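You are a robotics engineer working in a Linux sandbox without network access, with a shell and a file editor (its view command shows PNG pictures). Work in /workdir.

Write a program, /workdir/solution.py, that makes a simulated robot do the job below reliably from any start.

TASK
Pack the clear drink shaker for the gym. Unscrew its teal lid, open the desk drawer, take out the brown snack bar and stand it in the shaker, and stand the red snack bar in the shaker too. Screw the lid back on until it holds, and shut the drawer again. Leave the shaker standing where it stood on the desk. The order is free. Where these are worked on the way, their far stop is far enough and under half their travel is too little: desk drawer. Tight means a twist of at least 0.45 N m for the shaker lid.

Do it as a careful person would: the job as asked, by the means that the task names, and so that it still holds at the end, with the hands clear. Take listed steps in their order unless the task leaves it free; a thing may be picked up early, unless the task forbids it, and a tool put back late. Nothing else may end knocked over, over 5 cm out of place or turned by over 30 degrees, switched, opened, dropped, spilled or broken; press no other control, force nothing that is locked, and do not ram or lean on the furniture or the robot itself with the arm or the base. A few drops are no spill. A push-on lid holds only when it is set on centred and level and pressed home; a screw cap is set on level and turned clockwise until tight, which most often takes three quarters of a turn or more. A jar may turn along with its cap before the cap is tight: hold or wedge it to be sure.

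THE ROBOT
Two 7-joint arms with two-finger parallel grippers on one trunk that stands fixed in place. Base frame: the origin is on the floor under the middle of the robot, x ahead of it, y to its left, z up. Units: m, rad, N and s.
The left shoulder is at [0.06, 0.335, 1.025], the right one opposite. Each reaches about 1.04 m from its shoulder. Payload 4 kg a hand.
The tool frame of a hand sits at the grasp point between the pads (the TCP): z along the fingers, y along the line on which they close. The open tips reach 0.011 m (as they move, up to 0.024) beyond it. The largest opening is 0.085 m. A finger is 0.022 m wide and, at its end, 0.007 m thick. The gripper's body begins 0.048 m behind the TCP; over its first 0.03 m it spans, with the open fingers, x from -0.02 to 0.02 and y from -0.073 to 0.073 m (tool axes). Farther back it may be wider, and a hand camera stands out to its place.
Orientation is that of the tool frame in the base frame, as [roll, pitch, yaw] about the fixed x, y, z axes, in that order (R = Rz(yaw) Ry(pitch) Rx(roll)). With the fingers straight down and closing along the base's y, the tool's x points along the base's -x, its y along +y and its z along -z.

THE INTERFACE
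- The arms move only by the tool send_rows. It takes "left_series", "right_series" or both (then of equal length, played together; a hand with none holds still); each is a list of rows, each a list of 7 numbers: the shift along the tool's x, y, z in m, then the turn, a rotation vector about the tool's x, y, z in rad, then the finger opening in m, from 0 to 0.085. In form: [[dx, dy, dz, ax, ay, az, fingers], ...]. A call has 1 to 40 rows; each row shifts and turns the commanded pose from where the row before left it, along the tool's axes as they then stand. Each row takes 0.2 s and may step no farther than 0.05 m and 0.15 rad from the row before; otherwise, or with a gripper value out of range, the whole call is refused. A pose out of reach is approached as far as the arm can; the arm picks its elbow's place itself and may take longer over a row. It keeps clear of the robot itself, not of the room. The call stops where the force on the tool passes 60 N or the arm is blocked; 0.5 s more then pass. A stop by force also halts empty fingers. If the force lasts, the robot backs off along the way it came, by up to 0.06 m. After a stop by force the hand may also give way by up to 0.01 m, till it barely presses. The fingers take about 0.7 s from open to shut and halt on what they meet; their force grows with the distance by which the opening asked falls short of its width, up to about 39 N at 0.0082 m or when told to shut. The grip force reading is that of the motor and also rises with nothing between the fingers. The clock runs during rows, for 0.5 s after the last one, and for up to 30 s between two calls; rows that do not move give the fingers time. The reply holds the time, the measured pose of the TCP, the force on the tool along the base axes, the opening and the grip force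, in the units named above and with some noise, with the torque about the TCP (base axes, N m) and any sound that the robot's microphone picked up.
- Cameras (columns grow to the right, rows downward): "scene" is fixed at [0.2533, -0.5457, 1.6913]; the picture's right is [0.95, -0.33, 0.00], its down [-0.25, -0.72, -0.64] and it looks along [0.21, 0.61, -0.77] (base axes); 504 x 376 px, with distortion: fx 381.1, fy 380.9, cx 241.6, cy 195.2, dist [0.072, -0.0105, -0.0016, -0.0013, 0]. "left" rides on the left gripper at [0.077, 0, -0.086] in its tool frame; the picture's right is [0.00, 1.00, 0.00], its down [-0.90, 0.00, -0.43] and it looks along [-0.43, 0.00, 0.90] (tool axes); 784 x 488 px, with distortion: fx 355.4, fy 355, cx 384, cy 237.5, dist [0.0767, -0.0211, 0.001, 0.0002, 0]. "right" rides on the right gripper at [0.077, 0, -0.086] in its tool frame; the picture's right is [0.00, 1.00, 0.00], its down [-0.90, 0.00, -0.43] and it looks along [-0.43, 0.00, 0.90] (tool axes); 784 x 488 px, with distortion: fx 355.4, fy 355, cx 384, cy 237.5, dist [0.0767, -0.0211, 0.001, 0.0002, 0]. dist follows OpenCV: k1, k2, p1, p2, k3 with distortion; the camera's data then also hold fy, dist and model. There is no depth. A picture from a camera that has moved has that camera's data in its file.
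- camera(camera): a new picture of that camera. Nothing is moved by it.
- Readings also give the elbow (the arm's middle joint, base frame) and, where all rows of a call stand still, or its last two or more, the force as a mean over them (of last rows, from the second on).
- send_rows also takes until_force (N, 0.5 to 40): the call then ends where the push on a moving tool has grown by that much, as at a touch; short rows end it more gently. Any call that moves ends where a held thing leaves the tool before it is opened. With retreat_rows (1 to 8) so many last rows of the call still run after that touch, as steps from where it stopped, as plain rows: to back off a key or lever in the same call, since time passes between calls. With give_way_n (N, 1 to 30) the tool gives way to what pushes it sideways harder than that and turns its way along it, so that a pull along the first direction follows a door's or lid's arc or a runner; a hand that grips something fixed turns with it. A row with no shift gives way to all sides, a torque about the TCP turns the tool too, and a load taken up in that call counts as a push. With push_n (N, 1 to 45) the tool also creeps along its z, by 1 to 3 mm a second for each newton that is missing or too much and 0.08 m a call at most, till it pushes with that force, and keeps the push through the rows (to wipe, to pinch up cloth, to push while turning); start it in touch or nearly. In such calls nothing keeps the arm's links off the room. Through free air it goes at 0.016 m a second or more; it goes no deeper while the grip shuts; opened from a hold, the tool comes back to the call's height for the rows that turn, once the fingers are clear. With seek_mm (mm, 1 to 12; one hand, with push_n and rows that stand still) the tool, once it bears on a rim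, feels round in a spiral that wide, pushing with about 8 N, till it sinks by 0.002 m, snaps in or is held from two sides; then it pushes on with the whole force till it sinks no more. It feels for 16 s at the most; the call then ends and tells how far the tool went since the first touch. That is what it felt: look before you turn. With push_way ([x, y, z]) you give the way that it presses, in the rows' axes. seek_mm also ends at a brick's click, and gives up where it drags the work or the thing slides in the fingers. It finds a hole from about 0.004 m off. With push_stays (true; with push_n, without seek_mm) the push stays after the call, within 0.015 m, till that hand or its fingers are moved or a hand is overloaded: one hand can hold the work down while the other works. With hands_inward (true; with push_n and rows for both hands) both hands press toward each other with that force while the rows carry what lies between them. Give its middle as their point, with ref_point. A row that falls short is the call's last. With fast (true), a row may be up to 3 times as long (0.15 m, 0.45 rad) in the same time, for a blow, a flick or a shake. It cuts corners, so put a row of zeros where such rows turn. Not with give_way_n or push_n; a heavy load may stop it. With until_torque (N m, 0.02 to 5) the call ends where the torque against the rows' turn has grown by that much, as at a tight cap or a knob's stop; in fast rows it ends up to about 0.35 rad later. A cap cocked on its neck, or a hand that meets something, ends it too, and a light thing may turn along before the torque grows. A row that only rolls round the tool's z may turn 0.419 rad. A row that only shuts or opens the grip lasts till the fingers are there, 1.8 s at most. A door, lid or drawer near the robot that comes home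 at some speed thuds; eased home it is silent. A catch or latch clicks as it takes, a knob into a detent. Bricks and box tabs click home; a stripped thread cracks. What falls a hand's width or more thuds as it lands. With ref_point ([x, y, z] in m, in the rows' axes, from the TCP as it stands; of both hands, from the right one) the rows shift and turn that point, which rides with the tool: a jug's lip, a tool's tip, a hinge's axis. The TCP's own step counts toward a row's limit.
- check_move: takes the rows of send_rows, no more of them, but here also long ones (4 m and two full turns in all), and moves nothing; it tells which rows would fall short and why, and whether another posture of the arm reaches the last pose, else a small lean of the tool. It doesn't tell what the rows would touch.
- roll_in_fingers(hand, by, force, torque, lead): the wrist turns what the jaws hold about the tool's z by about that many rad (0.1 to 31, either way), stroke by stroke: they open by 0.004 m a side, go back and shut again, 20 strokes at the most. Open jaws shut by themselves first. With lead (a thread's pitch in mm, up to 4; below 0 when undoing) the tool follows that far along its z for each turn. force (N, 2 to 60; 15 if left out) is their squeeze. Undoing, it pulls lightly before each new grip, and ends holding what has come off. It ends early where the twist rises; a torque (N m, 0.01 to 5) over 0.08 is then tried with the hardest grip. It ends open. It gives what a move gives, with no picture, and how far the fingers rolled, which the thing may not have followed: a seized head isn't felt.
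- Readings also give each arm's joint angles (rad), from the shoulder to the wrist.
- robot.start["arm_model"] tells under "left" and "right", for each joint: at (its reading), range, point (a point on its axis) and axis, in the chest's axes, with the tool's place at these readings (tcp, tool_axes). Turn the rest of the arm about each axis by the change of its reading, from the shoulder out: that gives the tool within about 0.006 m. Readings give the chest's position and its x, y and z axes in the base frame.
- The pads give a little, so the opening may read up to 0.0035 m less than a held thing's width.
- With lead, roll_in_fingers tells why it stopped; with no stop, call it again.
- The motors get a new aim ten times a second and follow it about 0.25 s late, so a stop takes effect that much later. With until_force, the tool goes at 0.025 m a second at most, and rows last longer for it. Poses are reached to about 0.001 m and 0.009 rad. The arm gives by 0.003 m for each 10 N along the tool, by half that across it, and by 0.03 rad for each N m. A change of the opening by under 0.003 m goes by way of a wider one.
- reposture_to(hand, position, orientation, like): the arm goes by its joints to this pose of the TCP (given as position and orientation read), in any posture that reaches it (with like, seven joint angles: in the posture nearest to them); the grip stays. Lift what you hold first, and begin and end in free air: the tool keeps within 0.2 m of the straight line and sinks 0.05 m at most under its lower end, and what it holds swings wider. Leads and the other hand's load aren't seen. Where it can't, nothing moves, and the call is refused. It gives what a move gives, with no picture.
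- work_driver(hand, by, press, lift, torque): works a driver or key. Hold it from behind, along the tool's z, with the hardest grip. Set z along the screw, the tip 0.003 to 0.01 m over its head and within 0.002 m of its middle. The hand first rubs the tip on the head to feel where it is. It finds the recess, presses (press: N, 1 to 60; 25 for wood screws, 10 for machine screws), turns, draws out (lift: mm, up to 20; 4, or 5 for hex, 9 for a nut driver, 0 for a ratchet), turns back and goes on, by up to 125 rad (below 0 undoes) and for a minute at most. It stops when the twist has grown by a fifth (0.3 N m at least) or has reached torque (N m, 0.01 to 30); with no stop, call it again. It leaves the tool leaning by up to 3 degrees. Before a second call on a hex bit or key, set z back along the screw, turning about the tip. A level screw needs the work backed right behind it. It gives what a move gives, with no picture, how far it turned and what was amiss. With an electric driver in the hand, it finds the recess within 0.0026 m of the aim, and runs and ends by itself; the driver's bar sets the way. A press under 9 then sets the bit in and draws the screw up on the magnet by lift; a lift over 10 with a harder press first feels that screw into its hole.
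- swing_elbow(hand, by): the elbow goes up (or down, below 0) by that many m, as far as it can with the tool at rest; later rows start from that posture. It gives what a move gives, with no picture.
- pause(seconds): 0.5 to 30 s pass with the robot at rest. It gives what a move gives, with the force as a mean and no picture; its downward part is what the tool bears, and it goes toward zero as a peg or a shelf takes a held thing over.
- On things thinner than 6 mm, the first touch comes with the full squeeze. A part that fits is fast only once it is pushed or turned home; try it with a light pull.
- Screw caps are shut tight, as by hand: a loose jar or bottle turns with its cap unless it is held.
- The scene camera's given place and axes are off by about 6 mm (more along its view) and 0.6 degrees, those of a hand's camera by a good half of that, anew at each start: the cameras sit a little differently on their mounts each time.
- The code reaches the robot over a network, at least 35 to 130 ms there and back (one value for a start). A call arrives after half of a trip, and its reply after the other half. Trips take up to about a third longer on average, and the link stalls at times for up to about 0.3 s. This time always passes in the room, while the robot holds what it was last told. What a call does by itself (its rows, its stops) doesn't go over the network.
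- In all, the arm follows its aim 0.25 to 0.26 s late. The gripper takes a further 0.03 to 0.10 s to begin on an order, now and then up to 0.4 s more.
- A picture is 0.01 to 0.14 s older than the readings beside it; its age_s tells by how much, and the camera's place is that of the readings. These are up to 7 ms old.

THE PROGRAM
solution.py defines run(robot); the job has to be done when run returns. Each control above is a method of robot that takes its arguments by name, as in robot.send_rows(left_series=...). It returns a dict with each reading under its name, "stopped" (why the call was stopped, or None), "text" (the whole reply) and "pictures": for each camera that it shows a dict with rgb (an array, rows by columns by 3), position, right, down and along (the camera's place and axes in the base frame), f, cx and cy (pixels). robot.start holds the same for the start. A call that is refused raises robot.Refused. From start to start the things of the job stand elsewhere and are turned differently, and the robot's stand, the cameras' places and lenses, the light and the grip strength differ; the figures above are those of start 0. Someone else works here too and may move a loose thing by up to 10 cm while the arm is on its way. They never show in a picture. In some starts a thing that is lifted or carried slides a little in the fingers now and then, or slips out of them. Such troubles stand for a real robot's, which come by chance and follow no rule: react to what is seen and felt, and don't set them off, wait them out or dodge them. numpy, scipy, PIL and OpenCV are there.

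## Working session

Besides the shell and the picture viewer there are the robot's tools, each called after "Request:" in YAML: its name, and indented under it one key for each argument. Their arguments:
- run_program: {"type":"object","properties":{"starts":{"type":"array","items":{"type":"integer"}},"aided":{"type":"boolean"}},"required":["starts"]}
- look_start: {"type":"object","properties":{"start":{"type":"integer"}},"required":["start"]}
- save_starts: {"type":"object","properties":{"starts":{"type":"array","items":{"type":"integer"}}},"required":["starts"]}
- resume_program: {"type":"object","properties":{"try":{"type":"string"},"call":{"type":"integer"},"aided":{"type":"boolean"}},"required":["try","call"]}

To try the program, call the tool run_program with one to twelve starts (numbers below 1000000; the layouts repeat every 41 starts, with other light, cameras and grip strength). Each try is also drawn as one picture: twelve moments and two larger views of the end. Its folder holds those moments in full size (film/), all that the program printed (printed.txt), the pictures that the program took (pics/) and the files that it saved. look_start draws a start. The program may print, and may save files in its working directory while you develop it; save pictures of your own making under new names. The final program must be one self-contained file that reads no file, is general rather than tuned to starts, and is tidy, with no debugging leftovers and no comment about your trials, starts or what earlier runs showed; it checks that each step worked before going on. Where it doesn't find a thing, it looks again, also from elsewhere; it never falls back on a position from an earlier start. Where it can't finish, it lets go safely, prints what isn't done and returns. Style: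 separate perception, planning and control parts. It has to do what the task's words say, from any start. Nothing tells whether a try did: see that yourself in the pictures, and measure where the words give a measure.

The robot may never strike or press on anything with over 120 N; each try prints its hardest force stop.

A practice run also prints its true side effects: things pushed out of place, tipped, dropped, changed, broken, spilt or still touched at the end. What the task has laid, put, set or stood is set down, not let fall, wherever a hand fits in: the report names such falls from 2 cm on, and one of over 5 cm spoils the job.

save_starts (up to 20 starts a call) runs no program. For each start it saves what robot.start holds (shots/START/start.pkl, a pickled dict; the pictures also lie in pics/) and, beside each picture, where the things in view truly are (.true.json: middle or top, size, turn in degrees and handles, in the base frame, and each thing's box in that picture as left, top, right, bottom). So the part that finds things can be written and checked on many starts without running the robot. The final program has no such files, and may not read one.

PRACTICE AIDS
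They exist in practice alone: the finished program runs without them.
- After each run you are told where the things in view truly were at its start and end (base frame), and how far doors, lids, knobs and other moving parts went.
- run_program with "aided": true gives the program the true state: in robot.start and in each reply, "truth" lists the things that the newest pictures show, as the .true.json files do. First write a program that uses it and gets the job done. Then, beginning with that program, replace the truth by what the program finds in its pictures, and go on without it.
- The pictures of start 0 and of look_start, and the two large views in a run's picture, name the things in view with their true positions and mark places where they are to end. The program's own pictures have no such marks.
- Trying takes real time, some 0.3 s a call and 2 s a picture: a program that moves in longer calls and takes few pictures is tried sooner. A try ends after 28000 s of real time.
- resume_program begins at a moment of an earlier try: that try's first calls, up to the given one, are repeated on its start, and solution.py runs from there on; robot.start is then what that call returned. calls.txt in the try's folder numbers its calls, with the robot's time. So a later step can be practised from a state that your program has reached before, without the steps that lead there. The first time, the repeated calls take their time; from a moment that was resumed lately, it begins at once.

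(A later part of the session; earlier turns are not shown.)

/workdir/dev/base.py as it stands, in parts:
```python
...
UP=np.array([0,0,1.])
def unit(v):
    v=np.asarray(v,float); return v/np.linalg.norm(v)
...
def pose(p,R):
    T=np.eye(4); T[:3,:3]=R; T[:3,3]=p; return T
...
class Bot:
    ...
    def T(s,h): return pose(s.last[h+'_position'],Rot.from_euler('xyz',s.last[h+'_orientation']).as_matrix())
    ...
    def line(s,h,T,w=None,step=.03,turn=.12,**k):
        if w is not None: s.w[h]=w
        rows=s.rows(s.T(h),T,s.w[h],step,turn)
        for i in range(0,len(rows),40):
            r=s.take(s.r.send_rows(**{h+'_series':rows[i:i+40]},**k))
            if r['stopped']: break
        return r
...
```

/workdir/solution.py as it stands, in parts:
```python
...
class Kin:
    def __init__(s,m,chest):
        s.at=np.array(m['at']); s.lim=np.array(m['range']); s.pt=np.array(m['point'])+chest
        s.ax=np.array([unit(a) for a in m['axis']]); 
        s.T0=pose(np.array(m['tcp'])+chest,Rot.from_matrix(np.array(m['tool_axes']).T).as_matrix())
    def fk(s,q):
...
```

Request:
run_program:
  starts: [0]
  aided: true

```text
start 0: the program ran to its end; ended at 31 s after 15 calls; force stops 0; side effects: none; picture: runs/004_start0/film.png
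truly, at the start (base frame, m): drink shaker middle [0.837, 0.203, 0.864], turned 36.0 degrees; desk drawer middle [0.795, 0.059, 0.661], slid to 0.0 (shut 0.0, open 0.3); snack bar middle [0.667, 0.094, 0.79], turned 70.0 degrees
truly, at the end (base frame, m): drink shaker middle [0.837, 0.203, 0.864], turned 36.0 degrees; desk drawer middle [0.795, 0.059, 0.661], slid to 0.0 (shut 0.0, open 0.3); snack bar middle [0.667, 0.094, 0.79], turned 70.0 degrees; shaker lid middle [0.837, 0.203, 0.941], turned 36.0 degrees
truly, parts that move: desk drawer slides from 0 (shut) to 300 (open) mm: 0 at the start, 0 to 0 on the way, 0 at the end
on', 'chest axes', 'truth', 'pictures'])
clock: 10.8
left_position: [0.4221, 0.1824, 1.1389]
left_orientation: [-3.142, 0.0, -3.142]
left_force: [-0.5, 1.0, 0.5]
left_wrist_torque: [0.03, -0.02, 0.0]
left_width: 0.085
left_gripper_force: 0.1
left_joint angles: [0.012, 0.216, -0.487, 1.342, 0.101, 1.607, 2.656]
left_elbow: [0.1487, 0.3333, 1.4353]
right_position: [0.4514, -0.184, 0.882]
right_orientation: [-3.14, -0.78, 0.002]
right_force: [-0.2, 0.8, 0.5]
right_wrist_torque: [-0.01, -0.04, -0.02]
right_width: 0.0851
right_gripper_force: 0.0
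right_joint angles: [-2.142, -0.445, -2.611, 2.534, -0.394, -0.487, -0.173]
right_elbow: [0.146, -0.165, 1.4027]
right hand out of reach, approached as far as the arm can: row 5 (row 5: joint 4 at its end (1 is at the shoulder); short by 0.026 m and 0.052 rad)
right joints allow a turn about the tool's z of: [3.142, -5.061]
chest position: [0.0003, 0.0002, 1.0246]
chest axes: [[1.0, 0.0, 0.0], [0.0, 1.0, 0.0], [0.0, 0.0, 1.0]] dict_keys(['stopped', 'text', 'clock', 'left_position', 'left_orientation', 'left_force', 'left_wrist_torque', 'left_width', 'left_gripper_force', 'left_joint angles', 'left_elbow', 'right_position', 'right_orientation', 'right_force', 'right_wrist_torque', 'right_width', 'right_gripper_force', 'right_joint angles', 'right_elbow', 'right hand out of reach, approached as far as the arm can', "right joints allow a turn about the tool's z of", 'chest position', 'chest axes', 'truth', 'pictures']) dict_keys([])
 right 15.9 [0.4635, -0.1824, 0.8576] [3.132, -0.82, 0.004] F [-0.2, 0.9, 0.1] M [0.0, -0.01, 0.0] w 0.0851 0.1 q [-1.618, -1.321, -1.48, 2.525, 1.007, -1.047, -1.868] el [0.0702, 0.0766, 1.1236] None
 right 16.9 [0.4637, -0.1822, 0.8553] [3.127, -0.827, 0.007] F [0.2, 0.1, -0.5] M [-0.03, -0.02, -0.01] w 0.0851 0.1 q [-1.616, -1.335, -1.489, 2.531, 0.984, -1.049, -1.864] el [0.068, 0.0822, 1.1156] None
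 left 24.9 [0.6206, 0.2401, 1.0001] [3.14, -1.222, -0.171] F [-0.3, -0.5, 0.0] M [0.01, 0.0, -0.05] w 0.085 0.0 q [-0.229, 0.499, -0.48, 2.374, -0.126, -0.92, 0.276] el [0.2503, 0.3792, 1.3944] None
 left 26.8 [0.6995, 0.2263, 0.8689] [3.053, -1.569, -0.089] F [-0.1, -0.8, -1.1] M [-0.01, -0.06, 0.01] w 0.085 0.1 q [-0.086, 1.234, -0.288, 2.108, 0.161, -1.71, 0.297] el [0.458, 0.3698, 1.1648] None
 left 30.9 [0.5695, 0.2351, 1.0176] [-2.751, -1.566, -0.846] F [0.0, 0.4, -0.2] M [0.02, 0.02, -0.01] w 0.085 0.1 q [-0.897, 1.206, -1.11, 2.531, 0.396, -1.206, 0.972] el [0.2987, 0.6401, 1.1784] None
```

```bash
cd /workdir/runs/004_start0; ls . pics film; head -c 1800 printed.txt; cat calls.txt | cut -c1-150; cat > /workdir/dev/mont.py <<'E'
import sys
from PIL import Image
out=sys.argv[1]; cols=int(sys.argv[2]); sc=float(sys.argv[3]); ims=[Image.open(f).convert('RGB') for f in sys.argv[4:]]
ims=[i.resize((int(i.width*sc),int(i.height*sc))) for i in ims]
w=max(i.width for i in ims);h=max(i.height for i in ims)
W=Image.new('RGB',(w*cols,h*((len(ims)+cols-1)//cols)))
for k,i in enumerate(ims): W.paste(i,((k%cols)*w,(k//cols)*h))
W.save(out)
E
python3 /workdir/dev/mont.py /workdir/pics/m.png 2 1 h1.png s1.png s2.png s3.png
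```

```text
.:
calls.txt
film
film.png
h1.pkl
h1.png
h2.pkl
h2.png
h2s.pkl
h2s.png
pics
printed.txt
s1.pkl
s1.png
s2.pkl
s2.png
s2s.pkl
s2s.png
s3.pkl
s3.png
solution.py

film:
00_0s.png
01_8s.png
02_8s.png
03_16s.png
04_16s.png
05_16s.png
06_16s.png
07_25s.png
08_25s.png
09_27s.png
10_27s.png
11_31s.png

pics:
000_left.json
000_left.png
000_right.json
000_right.png
000_scene.json
000_scene.png
005_right.json
005_right.png
008_right.json
008_right.png
009_scene.json
009_scene.png
013_left.json
013_left.png
015_left.json
015_left.png
016_scene.json
016_scene.png
018_left.json
018_left.png
 right 0.0 [0.3452, -0.1498, 1.1916] [3.141, 0.0, 3.141] F [-0.6, 0.5, 0.1] M [0.0, -0.02, -0.02] w 0.0851 0.0 q [0.543, 0.066, -0.019, 1.323, 0.002, 1.752, 2.581] el [0.0879, -0.3204, 1.4439] None
every row is in reach
clock: 7.7
left_position: [0.422, 0.1823, 1.139]
left_orientation: [-3.142, 0.0, -3.142]
left_force: [-0.2, 0.6, -0.8]
left_wrist_torque: [0.0, 0.0, 0.04]
left_width: 0.085
left_gripper_force: 0.1
left_joint angles: [0.012, 0.216, -0.487, 1.342, 0.101, 1.607, 2.656]
left_elbow: [0.1474, 0.3351, 1.4353]
right_position: [0.4497, -0.1853, 1.0003]
right_orientation: [3.14, -0.527, 0.002]
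right_force: [0.4, 0.2, 0.5]
right_wrist_torque: [0.03, 0.0, -0.02]
right_width: 0.0851
right_gripper_force: 0.1
right_joint angles: [-1.377, -0.482, -1.424, 2.107, -0.681, 0.653, 0.295]
right_elbow: [0.0162, -0.1372, 1.3952]
chest position: [0.0003, 0.0002, 1.0246]
chest axes: [[1.0, 0.0, 0.0], [0.0, 1.0, 0.0], [0.0, 0.0, 1.0]] dict_keys(['stopped', 'text', 'clock', 'left_position', 'left_orientation', 'left_force', 'left_wrist_torque', 'left_width', 'left_gripper_force', 'left_joint angles', 'left_elbow', 'right_position', 'right_orientation', 'right_force', 'right_wrist_torque', 'right_width', 'right_gripper_force', 'right_joint angles', 'right_elbow', 'chest position', 'chest axes', 'truth', 'pictures'])
clock: 10.8
left_position: [0.4221, 0.1824, 1.1389]
left_orientation: [-3.142, 0.0, -3.142]
left_force: [-0.5, 1.0, 0.5]
left_wrist_torque: [0.03, -0.02, 0.0]
left_width: 0.085
left_gripper_force: 0.1
left_joint angles: [0.012, 0.216, -0.487, 1.342, 0.101, 1.607, 2.656]
left_elbow: [0.1487, 0.3333, 1.4353]
right_position: [0.4514, -0.184, 0.882]
right_orientation: [-3.14, -0.78, 0.002]
right_force: [-0.2, 0.8, 0.5]
right_wrist_torque: [-0.01, -0.04, -0.02]
right_width: 01 0.1 s check_move
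2 7.7 s reposture_to
3 10.8 s send_rows
4 10.9 s camera
5 15.9 s send_rows
6 16.0 s camera
7 16.1 s camera
8 16.9 s send_rows
9 24.9 s reposture_to
10 25.0 s camera
11 26.8 s send_rows
12 26.9 s camera
13 27.0 s camera
14 30.9 s send_rows
15 31.0 s camera
```

View /workdir/pics/m.png

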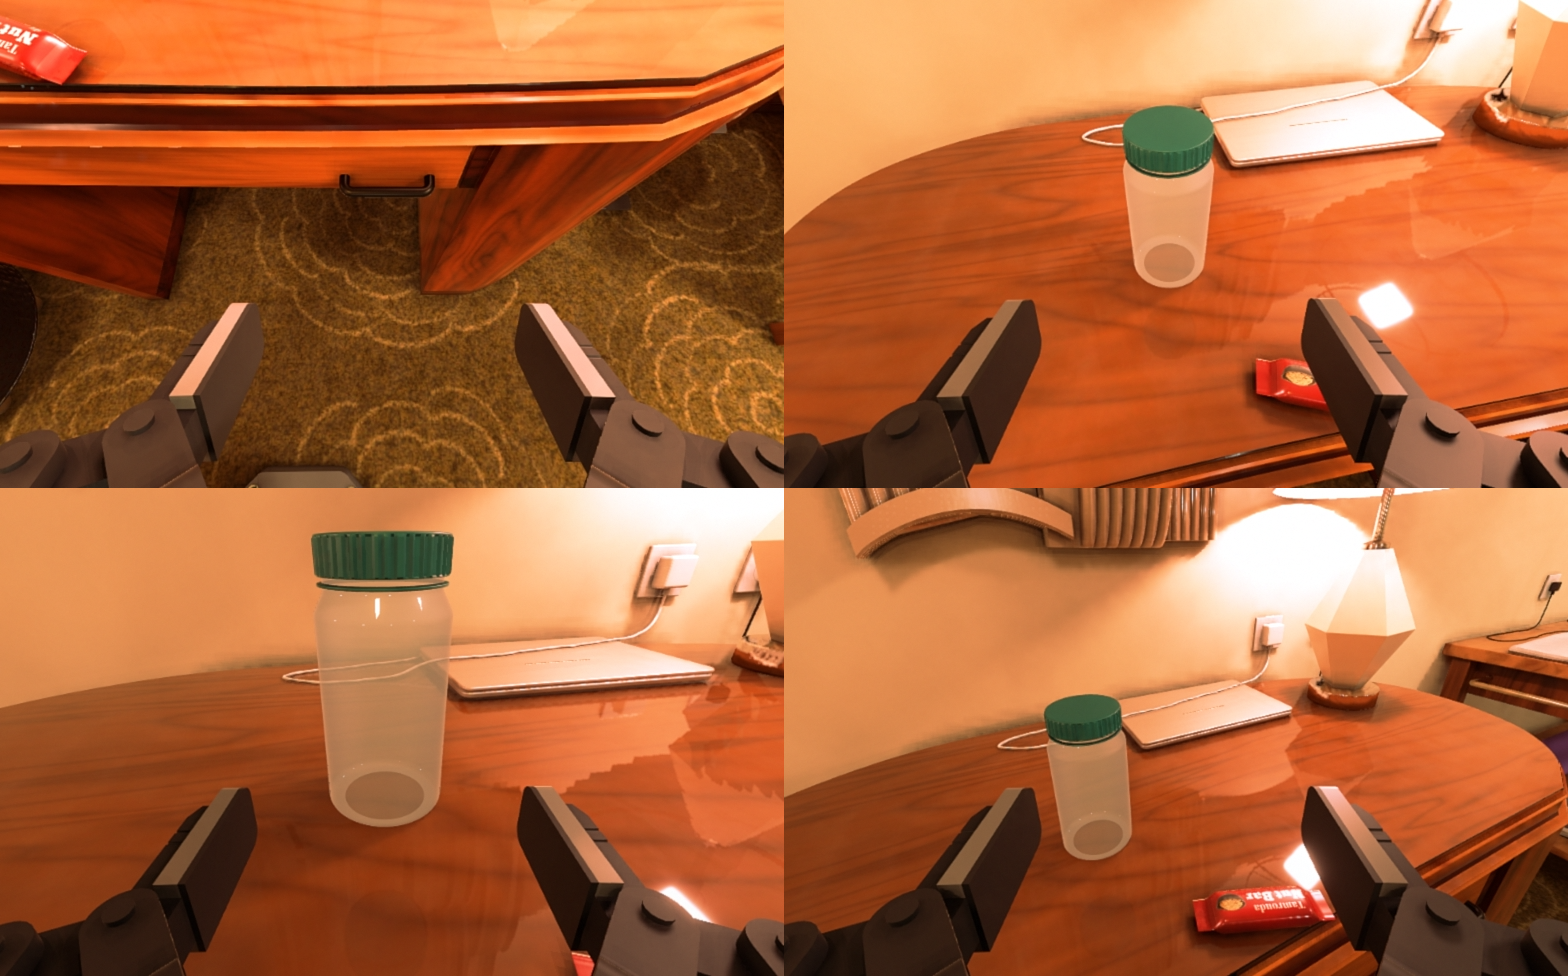

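```bash
cd /workdir/dev && cat >> base.py <<'E'
class Cam:
    def __init__(s,p):
        s.rgb=p['rgb']; s.p=np.array(p['position'],float)
        s.R=np.array([p['right'],p['down'],p['along']],float)
        s.K=np.array([[p['f'],0,p['cx']],[0,p.get('fy',p['f']),p['cy']],[0,0,1.]]); s.d=np.array(p.get('dist',np.zeros(5)),float)
    def proj(s,X):
        c=(np.asarray(X,float).reshape(-1,3)-s.p)@s.R.T
        return cv2.projectPoints(c,np.zeros(3),np.zeros(3),s.K,s.d)[0].reshape(-1,2)
    def rays(s,uv):
        n=cv2.undistortPoints(np.asarray(uv,float).reshape(-1,1,2),s.K,s.d).reshape(-1,2)
        r=np.c_[n,np.ones(len(n))]@s.R; return r/np.linalg.norm(r,axis=1)[:,None]
    def on(s,uv,z,axis=2):
        r=s.rays(uv); return s.p+r*((z-s.p[axis])/r[:,axis])[:,None]
def tri(*pairs):
    A=np.zeros((3,3));b=np.zeros(3)
    for c,uv in pairs:
        r=c.rays(uv)[0]; M=np.eye(3)-np.outer(r,r); A+=M; b+=M@c.p
    return np.linalg.solve(A,b)
def load(f):
    p,t,l=pickle.load(open(f,'rb')); return Cam(p)
def shot(s,c): return Cam(pickle.load(open(f'/workdir/shots/{s}/start.pkl','rb'))['pictures'][c])
E
python3 - <<'E'
from base import *
np.set_printoptions(precision=4,suppress=True)
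c=load('../runs/004_start0/s2.pkl'); ax=np.array([.837,.203])
for u,v in [(312,537),(314,570),(453,537),(452,570),(314,620),(453,620),(321,700),(447,700),(329,790),(439,790),(318,587),(450,587)]:
    r=c.rays([u,v-488])[0]; t=((ax-c.p[:2])@r[:2])/(r[:2]@r[:2]); X=c.p+t*r; print(u,v,'r',np.linalg.norm(X[:2]-ax).round(4),'z',X[2].round(3))
h=load('../runs/004_start0/h1.pkl'); r0=shot(0,'right'); l0=shot(0,'left')
print(h.p, 'handle', h.on([[343,190],[430,190],[386,192]],.66))
print('top edge lines',h.on([[386,84],[386,90],[386,102],[386,124],[386,145]],.78))
print(h.proj([[.616,-.185,.66]]))
# rectified top views
def ortho(c,z,x0,x1,y0,y1,res):
    X,Y=np.meshgrid(np.arange(x1,x0,-res),np.arange(y1,y0,-res),indexing='ij')
    uv=c.proj(np.c_[X.ravel(),Y.ravel(),np.full(X.size,z)]).reshape(*X.shape,2).astype(np.float32)
    return cv2.remap(c.rgb,uv[...,0],uv[...,1],cv2.INTER_LINEAR)
ims=[]
for c in [l0,r0,load('../runs/004_start0/s3.pkl'),shot(0,'scene')]:
    im=ortho(c,.78,.795-.3,.795+.5,.059-1.0,.059+.8,.002).copy()
    for k in range(19): cv2.line(im,(k*50,0),(k*50,8),(0,255,255)); cv2.putText(im,'%.1f'%(.8-k*.1),(k*50-10,20),0,.35,(255,255,255))
    for k in range(9): cv2.line(im,(0,k*50),(8,k*50),(0,255,255)); cv2.putText(im,'%.1f'%(.5-k*.1),(10,k*50+4),0,.35,(255,255,255))
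    ims.append(im[:400,:900])
cv2.imwrite('../pics/m.png',np.vstack([np.hstack(ims[:2]),np.hstack(ims[2:])])[:,:,::-1])
E
```

```text
312 537 r 0.0386 z 0.954
314 570 r 0.0391 z 0.938
453 537 r 0.0379 z 0.953
452 570 r 0.0389 z 0.938
314 620 r 0.0416 z 0.911
453 620 r 0.0418 z 0.911
321 700 r 0.0415 z 0.861
447 700 r 0.0423 z 0.861
329 790 r 0.041 z 0.789
439 790 r 0.0418 z 0.789
318 587 r 0.0377 z 0.929
450 587 r 0.0385 z 0.929
[ 0.4454 -0.184   0.9975] handle [[ 0.6163 -0.1396  0.66  ]
 [ 0.6164 -0.2312  0.66  ]
 [ 0.6141 -0.1849  0.66  ]]
top edge lines [[ 0.644  -0.1845  0.78  ]
 [ 0.6385 -0.1845  0.78  ]
 [ 0.6277 -0.1845  0.78  ]
 [ 0.6086 -0.1845  0.78  ]
 [ 0.591  -0.1845  0.78  ]]
[[386.0606 190.3535]]
```

View /workdir/pics/m.png

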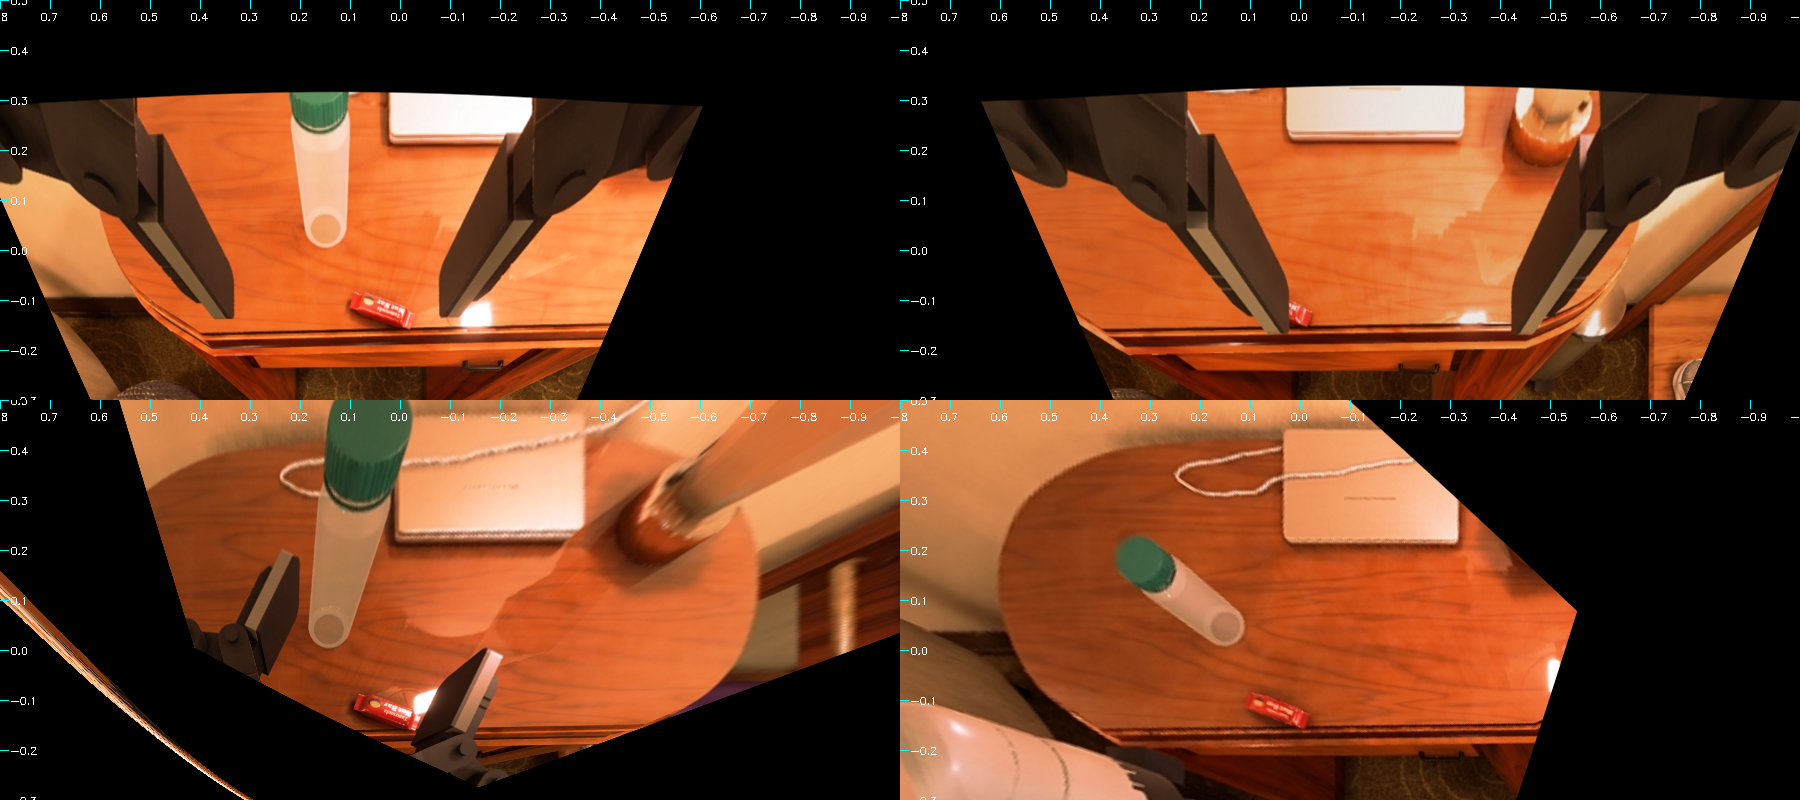

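```bash
cd /workdir/dev && cat > wire.py <<'E'
from base import *
def desk_of(s):
    for c in ['scene','left','right']:
        for t in json.load(open(f'/workdir/shots/{s}/pics/000_{c}.true.json'))['things']:
            if t['name']=='desk drawer':
                u=-np.array(t['axis']); u=unit(u); return pose([*t['centre'][:2],0],np.column_stack([u,np.cross(UP,u),UP]))
def draw(im,c,P,col,sc=1):
    P=np.array(P,float); P=np.vstack([np.linspace(a,b,8) for a,b in zip(P,np.roll(P,-1,0))])
    ok=(P-c.p)@c.R[2]>0.45*np.linalg.norm(P-c.p,axis=1); uv=(c.proj(P)+.5)*sc
    for i in range(len(P)-1):
        if ok[i] and ok[i+1]: cv2.line(im,tuple(uv[i].astype(int)),tuple(uv[i+1].astype(int)),col,1)
def circ(x,y,z,r): a=np.linspace(0,2*np.pi,20,endpoint=False); return np.c_[x+r*np.cos(a),y+r*np.sin(a),z+0*a]
def rect(x0,x1,y0,y1,z): return np.array([[x0,y0,z],[x1,y0,z],[x1,y1,z],[x0,y1,z]])
def tf(T,P): return np.asarray(P)@T[:3,:3].T+T[:3,3]
if __name__=='__main__':
  ims=[]
  for s in [3,5,9,10,12,17]:
    c=shot(s,'scene'); D=desk_of(s); im=cv2.resize(c.rgb,None,fx=1.3,fy=1.3); G=(0,255,0);B=(0,255,255)
    for P in [rect(-.1,.12,-.45,.45,.74),circ(-.05,0,.74,.03),circ(-.05,0,1.1,.03),circ(0,0,0,.2),circ(0,0,.4,.07)]: draw(im,c,P,G,1.3)
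    for P in [circ(.25,-.51,.78,.08),circ(.25,-.51,.92,.11),circ(.25,-.51,1.2,.2),circ(.25,-.51,1.45,.15),rect(-.155,.43,-.47,.38,.78),rect(-.15,-.15,-.3,.3,.70),rect(-.15,-.15,-.3,.3,.62)]: draw(im,c,tf(D,P),B,1.3)
    ims.append(im)
  cv2.imwrite('../pics/m.png',np.vstack([np.hstack(ims[:3]),np.hstack(ims[3:])])[:,:,::-1])
E
python3 wire.py
```

```text
(no output)
```

View /workdir/pics/m.png

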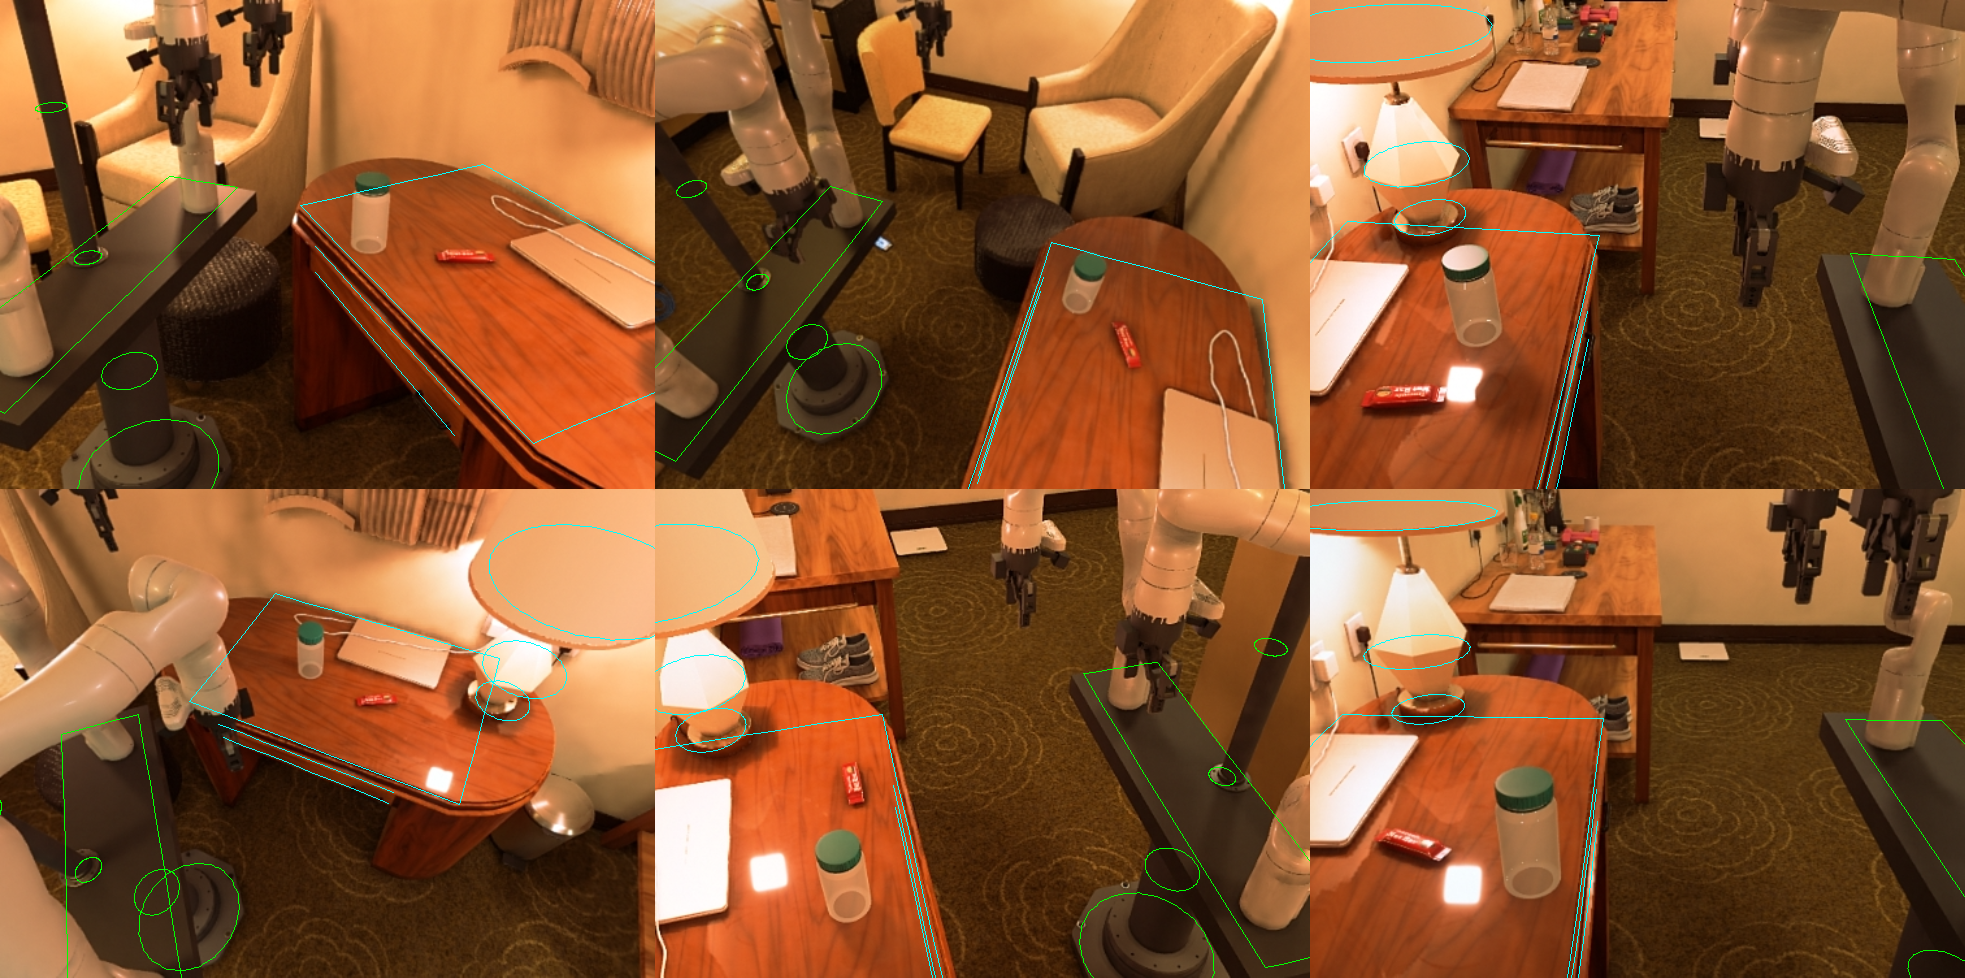

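```bash
mkdir -p /workdir/src && cd /workdir/src && cat > a_head.py <<'E'
"""Pack two snack bars into a screw-top shaker with a two-armed robot.

Parts: geometry helpers, perception (pictures to places), planning (places to
arm postures and paths), control (paths to robot calls) and the job itself.
"""
import itertools

import cv2
import numpy as np
from scipy.optimize import least_squares
from scipy.spatial.transform import Rotation

HANDS = ("left", "right")
UP = np.array([0.0, 0.0, 1.0])
deg = np.radians

# The gripper (m).
WIDE = 0.085

# The things of the job (m).
SHAKER_RADIUS = 0.041
SHAKER_RIM = 0.168
LID_RADIUS = 0.0378
LID_HEIGHT = 0.020
LID_TOP = 0.171
BAR_LENGTH, BAR_WIDTH, BAR_THICK = 0.125, 0.034, 0.021

# The desk, in its own frame: origin on the floor under the middle of the shut
# drawer, x into the desk, y to the left (m).
DESK_TOP = 0.780
DESK_EDGE = -0.155
HANDLE = np.array([-0.179, -0.244, 0.660])
DRAWER_TRAVEL = 0.30
DRAWER_FLOOR = 0.625
DRAWER_RIM = 0.705
DRAWER_HALF = 0.30
DRAWER_FRONT = -0.150
LAMP = np.array([0.25, -0.51])


class Trouble(Exception):
    """A step could not be done."""


# ================================================================ geometry

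def unit(v):
    v = np.asarray(v, float)
    return v / np.linalg.norm(v, axis=-1, keepdims=True)


def turn(vector):
    return Rotation.from_rotvec(vector).as_matrix()


def turn_of(matrix):
    return Rotation.from_matrix(matrix).as_rotvec()


def pose(position=(0, 0, 0), axes=None):
    frame = np.eye(4)
    frame[:3, 3] = position
    if axes is not None:
        frame[:3, :3] = axes
    return frame


def spin(x=0.0, y=0.0, z=0.0):
    return pose(axes=turn([x, y, z]))


def inverse(frame):
    return np.linalg.inv(frame)


def carry(frame, points):
    """Points given in a frame, in that frame's parent."""
    return np.asarray(points, float) @ frame[:3, :3].T + frame[:3, 3]


def shifted(frame, by):
    """The frame moved along the base axes."""
    return pose(frame[:3, 3] + by, frame[:3, :3])


def backed(frame, distance):
    """A tool pose drawn back along the fingers."""
    return frame @ pose([0, 0, -distance])


def heading(vector):
    return float(np.arctan2(vector[1], vector[0]))


def level(angle):
    return np.array([np.cos(angle), np.sin(angle), 0.0])


def wrap(angle, period=2 * np.pi):
    return (angle + period / 2) % period - period / 2


def aim(azimuth, tilt, roll=0.0):
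    """Tool axes with the fingers tilted from straight down toward an azimuth; at roll 0 the camera is on top."""
    z = np.sin(tilt) * level(azimuth) - np.cos(tilt) * UP
    y = level(azimuth - np.pi / 2)
    return np.column_stack([np.cross(y, z), y, z]) @ turn([0, 0, roll])


def gap(a, b):
    """Distance and angle between two frames."""
    return np.linalg.norm(a[:3, 3] - b[:3, 3]), np.linalg.norm(turn_of(a[:3, :3].T @ b[:3, :3]))


def blend(a, b, share):
    """The frames that lie a share of the way from a to b; also for stacks of frames."""
    swing = turn_of(np.swapaxes(a[..., :3, :3], -1, -2) @ b[..., :3, :3])
    out = a + share * (b - a)
    out[..., :3, :3] = a[..., :3, :3] @ turn(share * swing)
    return out


def ring(radius, z=0.0, count=48):
    angle = np.linspace(0, 2 * np.pi, count, endpoint=False)
    return np.column_stack([radius * np.cos(angle), radius * np.sin(angle), np.full(count, z)])

E
cat > c_plan.py <<'E'

# ================================================================ planning

class Chain:
    """Kinematics of one arm, for many postures at once."""

    def __init__(self, model, chest):
        self.limits = np.array(model["range"])
        self.zero = np.array(model["at"])
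        self.points = np.array(model["point"]) + chest
        self.axes = unit(model["axis"])
        self.cross = np.array([np.cross(np.eye(3), axis) for axis in self.axes])
        self.tool = pose(np.array(model["tcp"]) + chest, turn(turn_of(np.array(model["tool_axes"]).T)))
        tool, points, axes = (a[0] for a in self.frames(np.zeros((1, 7))))
        self.signs = np.sign(axes[np.arange(7), [2, 1, 2, 1, 2, 1, 2]])
        self.upright = tool[:3, :3]
        self.shoulder = np.array([*points[0, :2], points[1, 2]])
        self.upper, self.fore, self.hand = np.diff([*points[[1, 3, 5], 2], tool[2, 3]])

    def frames(self, q):
        """Tool frames, joint points and joint axes."""
        n = len(q)
        rot, shift = np.tile(np.eye(3), (n, 1, 1)), np.zeros((n, 3))
        points, axes = np.empty((n, 7, 3)), np.empty((n, 7, 3))
        for i, k in enumerate(self.cross):
            points[:, i] = rot @ self.points[i] + shift
            axes[:, i] = rot @ self.axes[i]
            angle = (q[:, i] - self.zero[i])[:, None, None]
            rot = rot @ (np.eye(3) + np.sin(angle) * k + (1 - np.cos(angle)) * (k @ k))
            shift = points[:, i] - rot @ self.points[i]
        tool = np.tile(np.eye(4), (n, 1, 1))
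        tool[:, :3, :3], tool[:, :3, 3] = rot, shift
        return tool @ self.tool, points, axes

    def track(self, goals, q, rounds=3):
        """The nearest postures that reach the goals, and which of them do."""
        for i in range(rounds + 1):
            tool, points, axes = self.frames(q)
            twist = np.cross(tool[:, :3, :3], goals[:, :3, :3], axis=1).sum(2) / 2
            error = np.hstack([goals[:, :3, 3] - tool[:, :3, 3], 0.3 * twist])
            if i == rounds:
                return q, np.linalg.norm(error, axis=1) < 0.002
            rows = np.concatenate([np.cross(axes, tool[:, None, :3, 3] - points), 0.3 * axes], axis=2)
            normal = np.swapaxes(rows, 1, 2) @ rows + 1e-4 * np.eye(6)
            step = (rows @ np.linalg.solve(normal, error[..., None]))[..., 0]
            step /= np.maximum(1.0, np.abs(step).max(1, keepdims=True) / 0.3)
            q = np.clip(q + step, self.limits[:, 0], self.limits[:, 1])

    def postures(self, goals, swivels=(0.0, 0.5, -0.5, 1.0, -1.0)):
        """Postures with the elbow on the upper side for each goal, and the goal's index for each posture."""
        line = goals[:, :3, 3] - self.hand * goals[:, :3, 2] - self.shoulder
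        span = np.linalg.norm(line, axis=1)
        index = np.flatnonzero((span < self.upper + self.fore - 0.004) & (span > 0.25))
        if not len(index):
            return np.empty((0, 7)), index
        swivel = np.tile(swivels, len(index))[:, None]
        index = np.repeat(index, len(swivels))
        line, span = line[index], span[index, None]
        along = line / span
        side = unit(np.cross(UP, along) + 1e-9)
        out = np.cos(swivel) * np.cross(along, side) + np.sin(swivel) * side
        part = (span ** 2 + self.upper ** 2 - self.fore ** 2) / (2 * span)
        elbow = part * along + np.sqrt(self.upper ** 2 - part ** 2) * out
        a, b = unit(elbow), unit(line - elbow)
        hinge = unit(np.cross(a, b))
        inner = np.stack([np.cross(hinge, a), hinge, a], axis=2)
        outer = np.stack([np.cross(hinge, b), hinge, b], axis=1) @ goals[index, :3, :3] @ self.upright.T
        bend = np.arccos((a * b).sum(1))
        q = np.vstack([np.column_stack([self._zyz(inner, s), bend, self._zyz(outer, t)])
                       for s in (1, -1) for t in (1, -1)]) * self.signs
        index = np.tile(index, 4)
        keep = (self.slack(q) > 0.05).all(1)
        q, reached = self.track(goals[index[keep]], q[keep], 4)
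        return q[reached], index[keep][reached]

    @staticmethod
    def _zyz(m, sign):
        return np.column_stack([np.arctan2(sign * m[:, 1, 2], sign * m[:, 0, 2]),
                                sign * np.arccos(np.clip(m[:, 2, 2], -1, 1)),
                                np.arctan2(sign * m[:, 2, 1], -sign * m[:, 2, 0])])

    def slack(self, q):
        return np.minimum(q - self.limits[:, 0], self.limits[:, 1] - q)

    def strain(self, q):
        """Grows near the joints' ends and near a straight elbow or wrist."""
        near_end = np.clip(1 - self.slack(q) / [0.6, 0.4, 0.6, 0.5, 0.6, 0.4, 0.6], 0, None)
        return 3 * (near_end ** 2).sum(1) + 0.6 * np.clip(1 - np.abs(q[:, 5]) / 0.35, 0, None)


# Balls (x, y, z, radius) that cover the hand, in the tool frame.
HAND_BALLS = np.array([
    [0, 0, -0.075, 0.036], [0, 0.048, -0.065, 0.026], [0, -0.048, -0.065, 0.026], [0, 0, -0.115, 0.042],
    [0, 0, -0.16, 0.046], [0, 0, -0.21, 0.046], [0, 0, -0.26, 0.046], [0, 0, -0.31, 0.055],
    [0.083, 0, -0.102, 0.028], [0.062, 0.022, -0.17, 0.034], [0.062, -0.022, -0.17, 0.034], [-0.05, 0, -0.11, 0.022]])


def finger_balls(opening):
    return np.array([[0, side * (opening / 2 + out), z, radius] for side in (1, -1)
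                     for out, z, radius in ((0.003, 0.004, 0.010), (0.012, -0.028, 0.016))])


def shaker_balls():
    return np.array([[0, 0, z, SHAKER_RADIUS] for z in (0.035, 0.068, 0.102, 0.135)])


def lid_balls():
    return np.column_stack([ring(0.027, 0.0, 6), np.full(6, 0.012)])


def bar_balls():
    return np.array([[x, 0, 0, 0.015] for x in np.linspace(-0.048, 0.048, 5)])


def placed(frame, balls):
    return np.column_stack([carry(frame, balls[:, :3]), balls[:, 3]])


def arm_balls(chain, q, extra):
    """Centres (postures by balls by 3) and radii of the balls that cover an arm with its fingers and load."""
    tool, points, _ = chain.frames(q)
    own = np.vstack([HAND_BALLS, extra])
    centres = [np.einsum("nij,kj->nki", tool[:, :3, :3], own[:, :3]) + tool[:, None, :3, 3]]
    for first, second, shares in ((1, 3, (0.3, 0.5, 0.7, 0.85, 1.0)), (3, 5, (0.2, 0.4, 0.6, 0.8))):
        centres.append(np.stack([points[:, first] + s * (points[:, second] - points[:, first]) for s in shares], 1))
    return np.concatenate(centres, 1), np.concatenate([own[:, 3], np.full(9, 0.052)])


def box_distance(points, low, high):
    beyond = np.maximum(np.subtract(low, points), np.subtract(points, high))
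    return np.linalg.norm(np.maximum(beyond, 0), axis=-1) + np.minimum(beyond.max(-1), 0)


def post_distance(points, middle, radius, bottom, top):
    radial = np.linalg.norm(points[..., :2] - middle, axis=-1)
    return box_distance(np.stack([radial, points[..., 2]], -1), (-9, bottom), (radius, top))


class Room:
    """What the arms keep clear of: the robot's stand, the desk with all on it, and the drawer."""

    def __init__(self):
        self.desk = None
        self.pulled = 0.0
        self.things = {}

    def distance(self, points, ignore=()):
        found = [box_distance(points, (-0.12, -0.47, 0.69), (0.18, 0.47, 0.745)),
                 post_distance(points, (-0.05, 0), 0.04, 0, 2.0), post_distance(points, (0, 0), 0.1, 0, 0.7),
                 post_distance(points, (0.06, 0.33), 0.055, 0.7, 1.07), post_distance(points, (0.06, -0.33), 0.055, 0.7, 1.07)]
        if self.desk is None:
            found.append(points[..., 2] - 1.0)
        else:
            p = carry(inverse(self.desk), points)
            found += [box_distance(p, (DESK_EDGE - 0.018, -0.73, 0.725), (0.45, 0.62, DESK_TOP)),
                      box_distance(p, (DRAWER_FRONT, -0.6, 0), (0.45, 0.5, 0.73)),
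                      box_distance(p, (0.21, -0.34, 0.7), (0.45, 0.05, 0.81)), 0.40 - p[..., 0],
                      post_distance(p, LAMP, 0.13, 0.7, 1.2), post_distance(p, LAMP, 0.24, 1.17, 1.55)]
            if self.pulled > 0.01 and "drawer" not in ignore:
                front = DRAWER_FRONT - self.pulled
                outside = box_distance(p, (front, -DRAWER_HALF, 0.6), (0, DRAWER_HALF, DRAWER_RIM))
                hollow = box_distance(p, (front + 0.02, 0.025 - DRAWER_HALF, DRAWER_FLOOR), (0, DRAWER_HALF - 0.025, 2))
                found.append(np.maximum(outside, -hollow))
        for name, balls in self.things.items():
            if name not in ignore:
                found.append(ball_distance(points, balls))
        return np.min(found, axis=0)


def ball_distance(points, balls):
    square = (points ** 2).sum(-1)[..., None] + (balls[:, :3] ** 2).sum(-1) - 2 * points @ balls[:, :3].T
    return (np.sqrt(np.maximum(square, 0)) - balls[:, 3]).min(-1)


class Planner:
    """Finds postures and paths for one arm in the room."""

    def __init__(self, chain, room):
        self.chain, self.room = chain, room
        self.random = np.random.default_rng(0)

    def clearance(self, q, extra, other=None, ignore=()):
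        centres, radii = arm_balls(self.chain, q, extra)
        distance = self.room.distance(centres, ignore)
        if other is not None:
            distance = np.minimum(distance, ball_distance(centres, other))
        return (distance - radii).min(1)

    def follow(self, routes, q, extra, other=None, ignore=(), margin=0.004):
        """Cost (infinite where it fails) and end posture of following straight legs through each route's poses."""
        q, worst = q.copy(), np.zeros(len(q))
        alive = np.arange(len(q))
        for leg in range(max(1, routes.shape[1] - 1)):
            a, b = routes[:, leg], routes[:, min(leg + 1, routes.shape[1] - 1)]
            if not len(alive):
                break
            length = np.linalg.norm((b - a)[alive, :3, 3], axis=1).max()
            angle = np.linalg.norm(turn_of(np.swapaxes(a[alive, :3, :3], 1, 2) @ b[alive, :3, :3]), axis=1).max()
            count = int(np.ceil(max(length / 0.035, angle / 0.2)))
            for share in np.linspace(0, 1, count + 1)[min(leg, 1):]:
                if not len(alive):
                    break
                q[alive], reached = self.chain.track(blend(a[alive], b[alive], share), q[alive])
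                free = self.clearance(q[alive], extra, other, ignore)
                cost = self.chain.strain(q[alive]) + 1.5 * np.clip(1 - free / 0.04, 0, None) ** 2
                worst[alive] = np.maximum(worst[alive], cost)
                alive = alive[reached & (free > margin) & (self.chain.slack(q[alive]) > 0.08).all(1)]
        cost = np.full(len(q), np.inf)
        cost[alive] = worst[alive]
        return cost, q

    def rank(self, routes, prices, near, extra, other=None, ignore=(), margin=0.004):
        """For each route the cost, first posture and last posture of the best way to follow it."""
        routes = np.asarray(routes)
        q, index = self.chain.postures(routes[:, 0])
        best = np.full(len(routes), np.inf)
        first, last = np.zeros((len(routes), 7)), np.zeros((len(routes), 7))
        if len(q):
            cost, end = self.follow(routes[index], q, extra, other, ignore, margin)
            _, points, _ = self.chain.frames(q)
            cost += np.asarray(prices)[index] + 0.05 * np.abs(q - near).sum(1) + 1.5 * (1.45 - points[:, 3, 2])
            for k in np.argsort(-cost):
                best[index[k]], first[index[k]], last[index[k]] = cost[k], q[k], end[k]
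        return best, first, last

    def transit(self, start, goal, extra, other, ignore=()):
        """Postures to pass through, by joint moves, from start to goal; None where no clear way is found."""
        ends = self.clearance(np.array([start, goal]), extra, other, ignore)

        def shortfall(ways):
            """How far each way (ways by postures by 7) comes nearer to anything than it should."""
            share = np.linspace(0, 1, 16)[:, None]
            q = (ways[:, :-1, None] * (1 - share) + ways[:, 1:, None] * share).reshape(-1, 7)
            tips = self.chain.frames(np.vstack([start, goal, q]))[0][:, :3, 3]
            wanted = np.min([0.04 + 0 * q[:, 0], *(ends[i] - 0.003 + 0.15 * np.linalg.norm(tips[2:] - tips[i], axis=1)
                                                  for i in (0, 1))], axis=0)
            low = min(tips[0, 2], tips[1, 2], 0.9) - 0.02 - tips[2:, 2]
            return np.maximum(wanted - self.clearance(q, extra, other, ignore), low).reshape(len(ways), -1).max(1)

        if shortfall(np.array([[start, goal]]))[0] <= 0:
            return [goal]
        for stops, spread in ((1, 0.25), (1, 0.5), (2, 0.3), (2, 0.5), (1, 0.9), (2, 0.8), (3, 0.5), (3, 0.8)):
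            share = np.sort(self.random.random((200, stops, 1)), axis=1)
            middle = start + share * (goal - start) + spread * self.random.standard_normal((200, stops, 7))
            middle = np.clip(middle, self.chain.limits[:, 0] + 0.2, self.chain.limits[:, 1] - 0.2)
            ways = np.concatenate([np.tile(start, (200, 1, 1)), middle, np.tile(goal, (200, 1, 1))], axis=1)
            length = np.linalg.norm(np.diff(ways, axis=1), axis=2).sum(1)
            length[shortfall(ways) > 0] = np.inf
            if np.isfinite(length.min()):
                return list(ways[length.argmin(), 1:])
        return None

E
cat > d_ctrl.py <<'E'

# ================================================================ control

class Arm:
    """One arm: its readings, and the robot calls that move it."""

    def __init__(self, robot, hand, readings, room):
        self.robot, self.hand, self.readings, self.room = robot, hand, readings, room
        self.chain = Chain(robot.start["arm_model"][hand], np.array(robot.start["chest position"]))
        self.planner = Planner(self.chain, room)
        self.other = None
        self.opening = WIDE
        self.load = np.empty((0, 4))

    def read(self, name):
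        return np.array(self.readings[f"{self.hand}_{name}"], float)

    @property
    def tool(self):
        return pose(self.read("position"), Rotation.from_euler("xyz", self.read("orientation")).as_matrix())

    @property
    def joints(self):
        return self.read("joint angles")

    @property
    def width(self):
        return float(self.read("width"))

    def extra(self):
        return np.vstack([finger_balls(self.width), self.load])

    def balls(self):
        centres, radii = arm_balls(self.chain, self.joints[None], self.extra())
        return np.column_stack([centres[0], radii])

    def call(self, name, **arguments):
        reply = getattr(self.robot, name)(**arguments)
        self.readings.update(reply)
        return reply

    def send(self, rows, **options):
        for i in range(0, len(rows), 40):
            reply = self.call("send_rows", **{f"{self.hand}_series": rows[i:i + 40]}, **options)
            if reply["stopped"]:
                break
        return reply

    def rows(self, route, step, angle):
        rows, here = [], self.tool
        for goal in route:
            length, swing = gap(here, goal)
            count = max(1, int(np.ceil(max(length / step, swing / angle))))
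            marks = [blend(here, goal, share) for share in np.linspace(0, 1, count + 1)]
            for a, b in zip(marks, marks[1:]):
                move = inverse(a) @ b
                rows.append([float(x) for x in (*move[:3, 3], *turn_of(move[:3, :3]), self.opening)])
            here = goal
        return rows

    def glide(self, *route, step=0.025, angle=0.1, **options):
        """Straight legs through the poses."""
        return self.send(self.rows(route, step, angle), **options)

    def fingers(self, opening):
        self.opening = float(opening)
        self.send([[0.0] * 6 + [self.opening]] * 2)
        return self.width

    def travel(self, posture, ignore=()):
        """Go to a posture by joint moves on a clear way."""
        way = self.planner.transit(self.joints, posture, self.extra(), self.other.balls(), ignore)
        if way is None:
            raise Trouble(f"no clear way for the {self.hand} arm")
        for goal in way:
            start = self.joints
            count = int(np.ceil(np.abs(goal - start).max() / 0.9))
            for share in np.linspace(0, 1, count + 1)[1:]:
                q = start + share * (goal - start)
                tool = self.chain.frames(q[None])[0][0]
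                self.call("reposture_to", hand=self.hand, position=tool[:3, 3].tolist(), like=q.tolist(),
                          orientation=Rotation.from_matrix(tool[:3, :3]).as_euler("xyz").tolist())
                print('   via', self.readings['clock'], np.round(self.joints - q, 2))

E
cat > ../dev/dbg.py <<'E'

import pickle, time
np.set_printoptions(precision=4, suppress=True, linewidth=200)
def show(a, tag=''):
    l=a.readings; h=a.hand
    print(tag,h[0],l['clock'],l[h+'_position'],'F',l[h+'_force'],'M',l[h+'_wrist_torque'],'w',l[h+'_width'],l[h+'_gripper_force'],'q',l[h+'_joint angles'],l['stopped'])
def extra_text(r):
    return [x for x in r['text'].split('\n') if not x.startswith(('left_','right_','chest','clock'))]
def snap(a,name,cam=None):
    r=a.call('camera',camera=cam or a.hand); p=r['pictures'][cam or a.hand]
    cv2.imwrite(name+'.png',p['rgb'][:,:,::-1]); pickle.dump((p,r.get('truth'),{k:v for k,v in a.readings.items() if k!='pictures'}),open(name+'.pkl','wb'))
    return r
def setup(robot):
    room=Room(); rd=dict(robot.start)
    if 'arm_model' not in robot.start: robot.start['arm_model']=pickle.load(open('/workdir/shots/0/start.pkl','rb'))['arm_model']
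    L,R=(Arm(robot,h,rd,room) for h in HANDS); L.other,R.other=R,L
    return room,L,R
def truth(r,name):
    return [t for t in r['truth'] if t['name']==name]
def choose(arms,routes,prices,opening=WIDE,ignore=(),margin=.004,load=None):
    out=[]
    for a in arms:
        ex=finger_balls(opening) if opening is not None else np.empty((0,4))
        if load is not None: ex=np.vstack([ex,load])
        t=time.time(); c,f,l=a.planner.rank(routes,prices,a.joints,ex,a.other.balls(),ignore,margin); k=c.argmin()
        print('  rank',a.hand,len(routes),np.isfinite(c).sum(),k,c[k].round(2),f[k],l[k],round(time.time()-t,1)); out.append((c[k],a,k,f[k],l[k]))
    return min(out,key=lambda o:o[0])[1:]
E
cat > ../dev/e2.py <<'E'
def run(robot):
    room,L,R=setup(robot)
    d=truth(robot.start,'desk drawer')[0]; u=-unit(d['axis']); room.desk=D=pose([*d['centre'][:2],0],turn([0,0,heading(u)]))
    sh=truth(robot.start,'drink shaker')[0]; room.things['shaker']=placed(pose([*sh['centre'][:2],.78]),shaker_balls())
    routes=[];pr=[];par=[]
    for tilt,lean,roll in itertools.product((35,45,55,65,80),(0,15,-15,30,-30),(90,-90)):
        G=D@pose(HANDLE,aim(0,deg(tilt),deg(roll)))@spin(y=deg(lean))@pose([0,0,-.008])
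        routes.append([backed(G,.08),G,shifted(G,-.28*u)]); pr.append(abs(lean)/60+abs(tilt-55)/60); par.append((tilt,lean,roll))
    a,k,q,ql=choose([L,R],routes,pr,None); print(par[k])
    a.travel(q); a.fingers(.03); a.glide(routes[k][0]); show(a); snap(a,'h1')
    r=a.glide(routes[k][1],until_force=8); show(a); snap(a,'h2'); print(extra_text(r))
    a.fingers(0); show(a)
    for i in range(4):
        r=a.glide(shifted(a.tool,-.07*u),step=.015); show(a); print(extra_text(r))
    print(ql)
    a.fingers(.03); a.glide(backed(a.tool,.06)); show(a); room.pulled=.28
    snap(a,'h3','scene')
    routes=[[D@pose([-.33,y,.85],aim(deg(az),deg(t)))] for y in (0,) for az in (0,20,-20) for t in (10,20,30)]
    a,k,q,ql=choose([a],routes,np.zeros(len(routes))); a.fingers(WIDE)
    a.travel(q); r=snap(a,'d1'); print(r['truth'])
E
cat a_head.py c_plan.py d_ctrl.py ../dev/dbg.py ../dev/e2.py > ../solution.py
```

```text
(no output)
```

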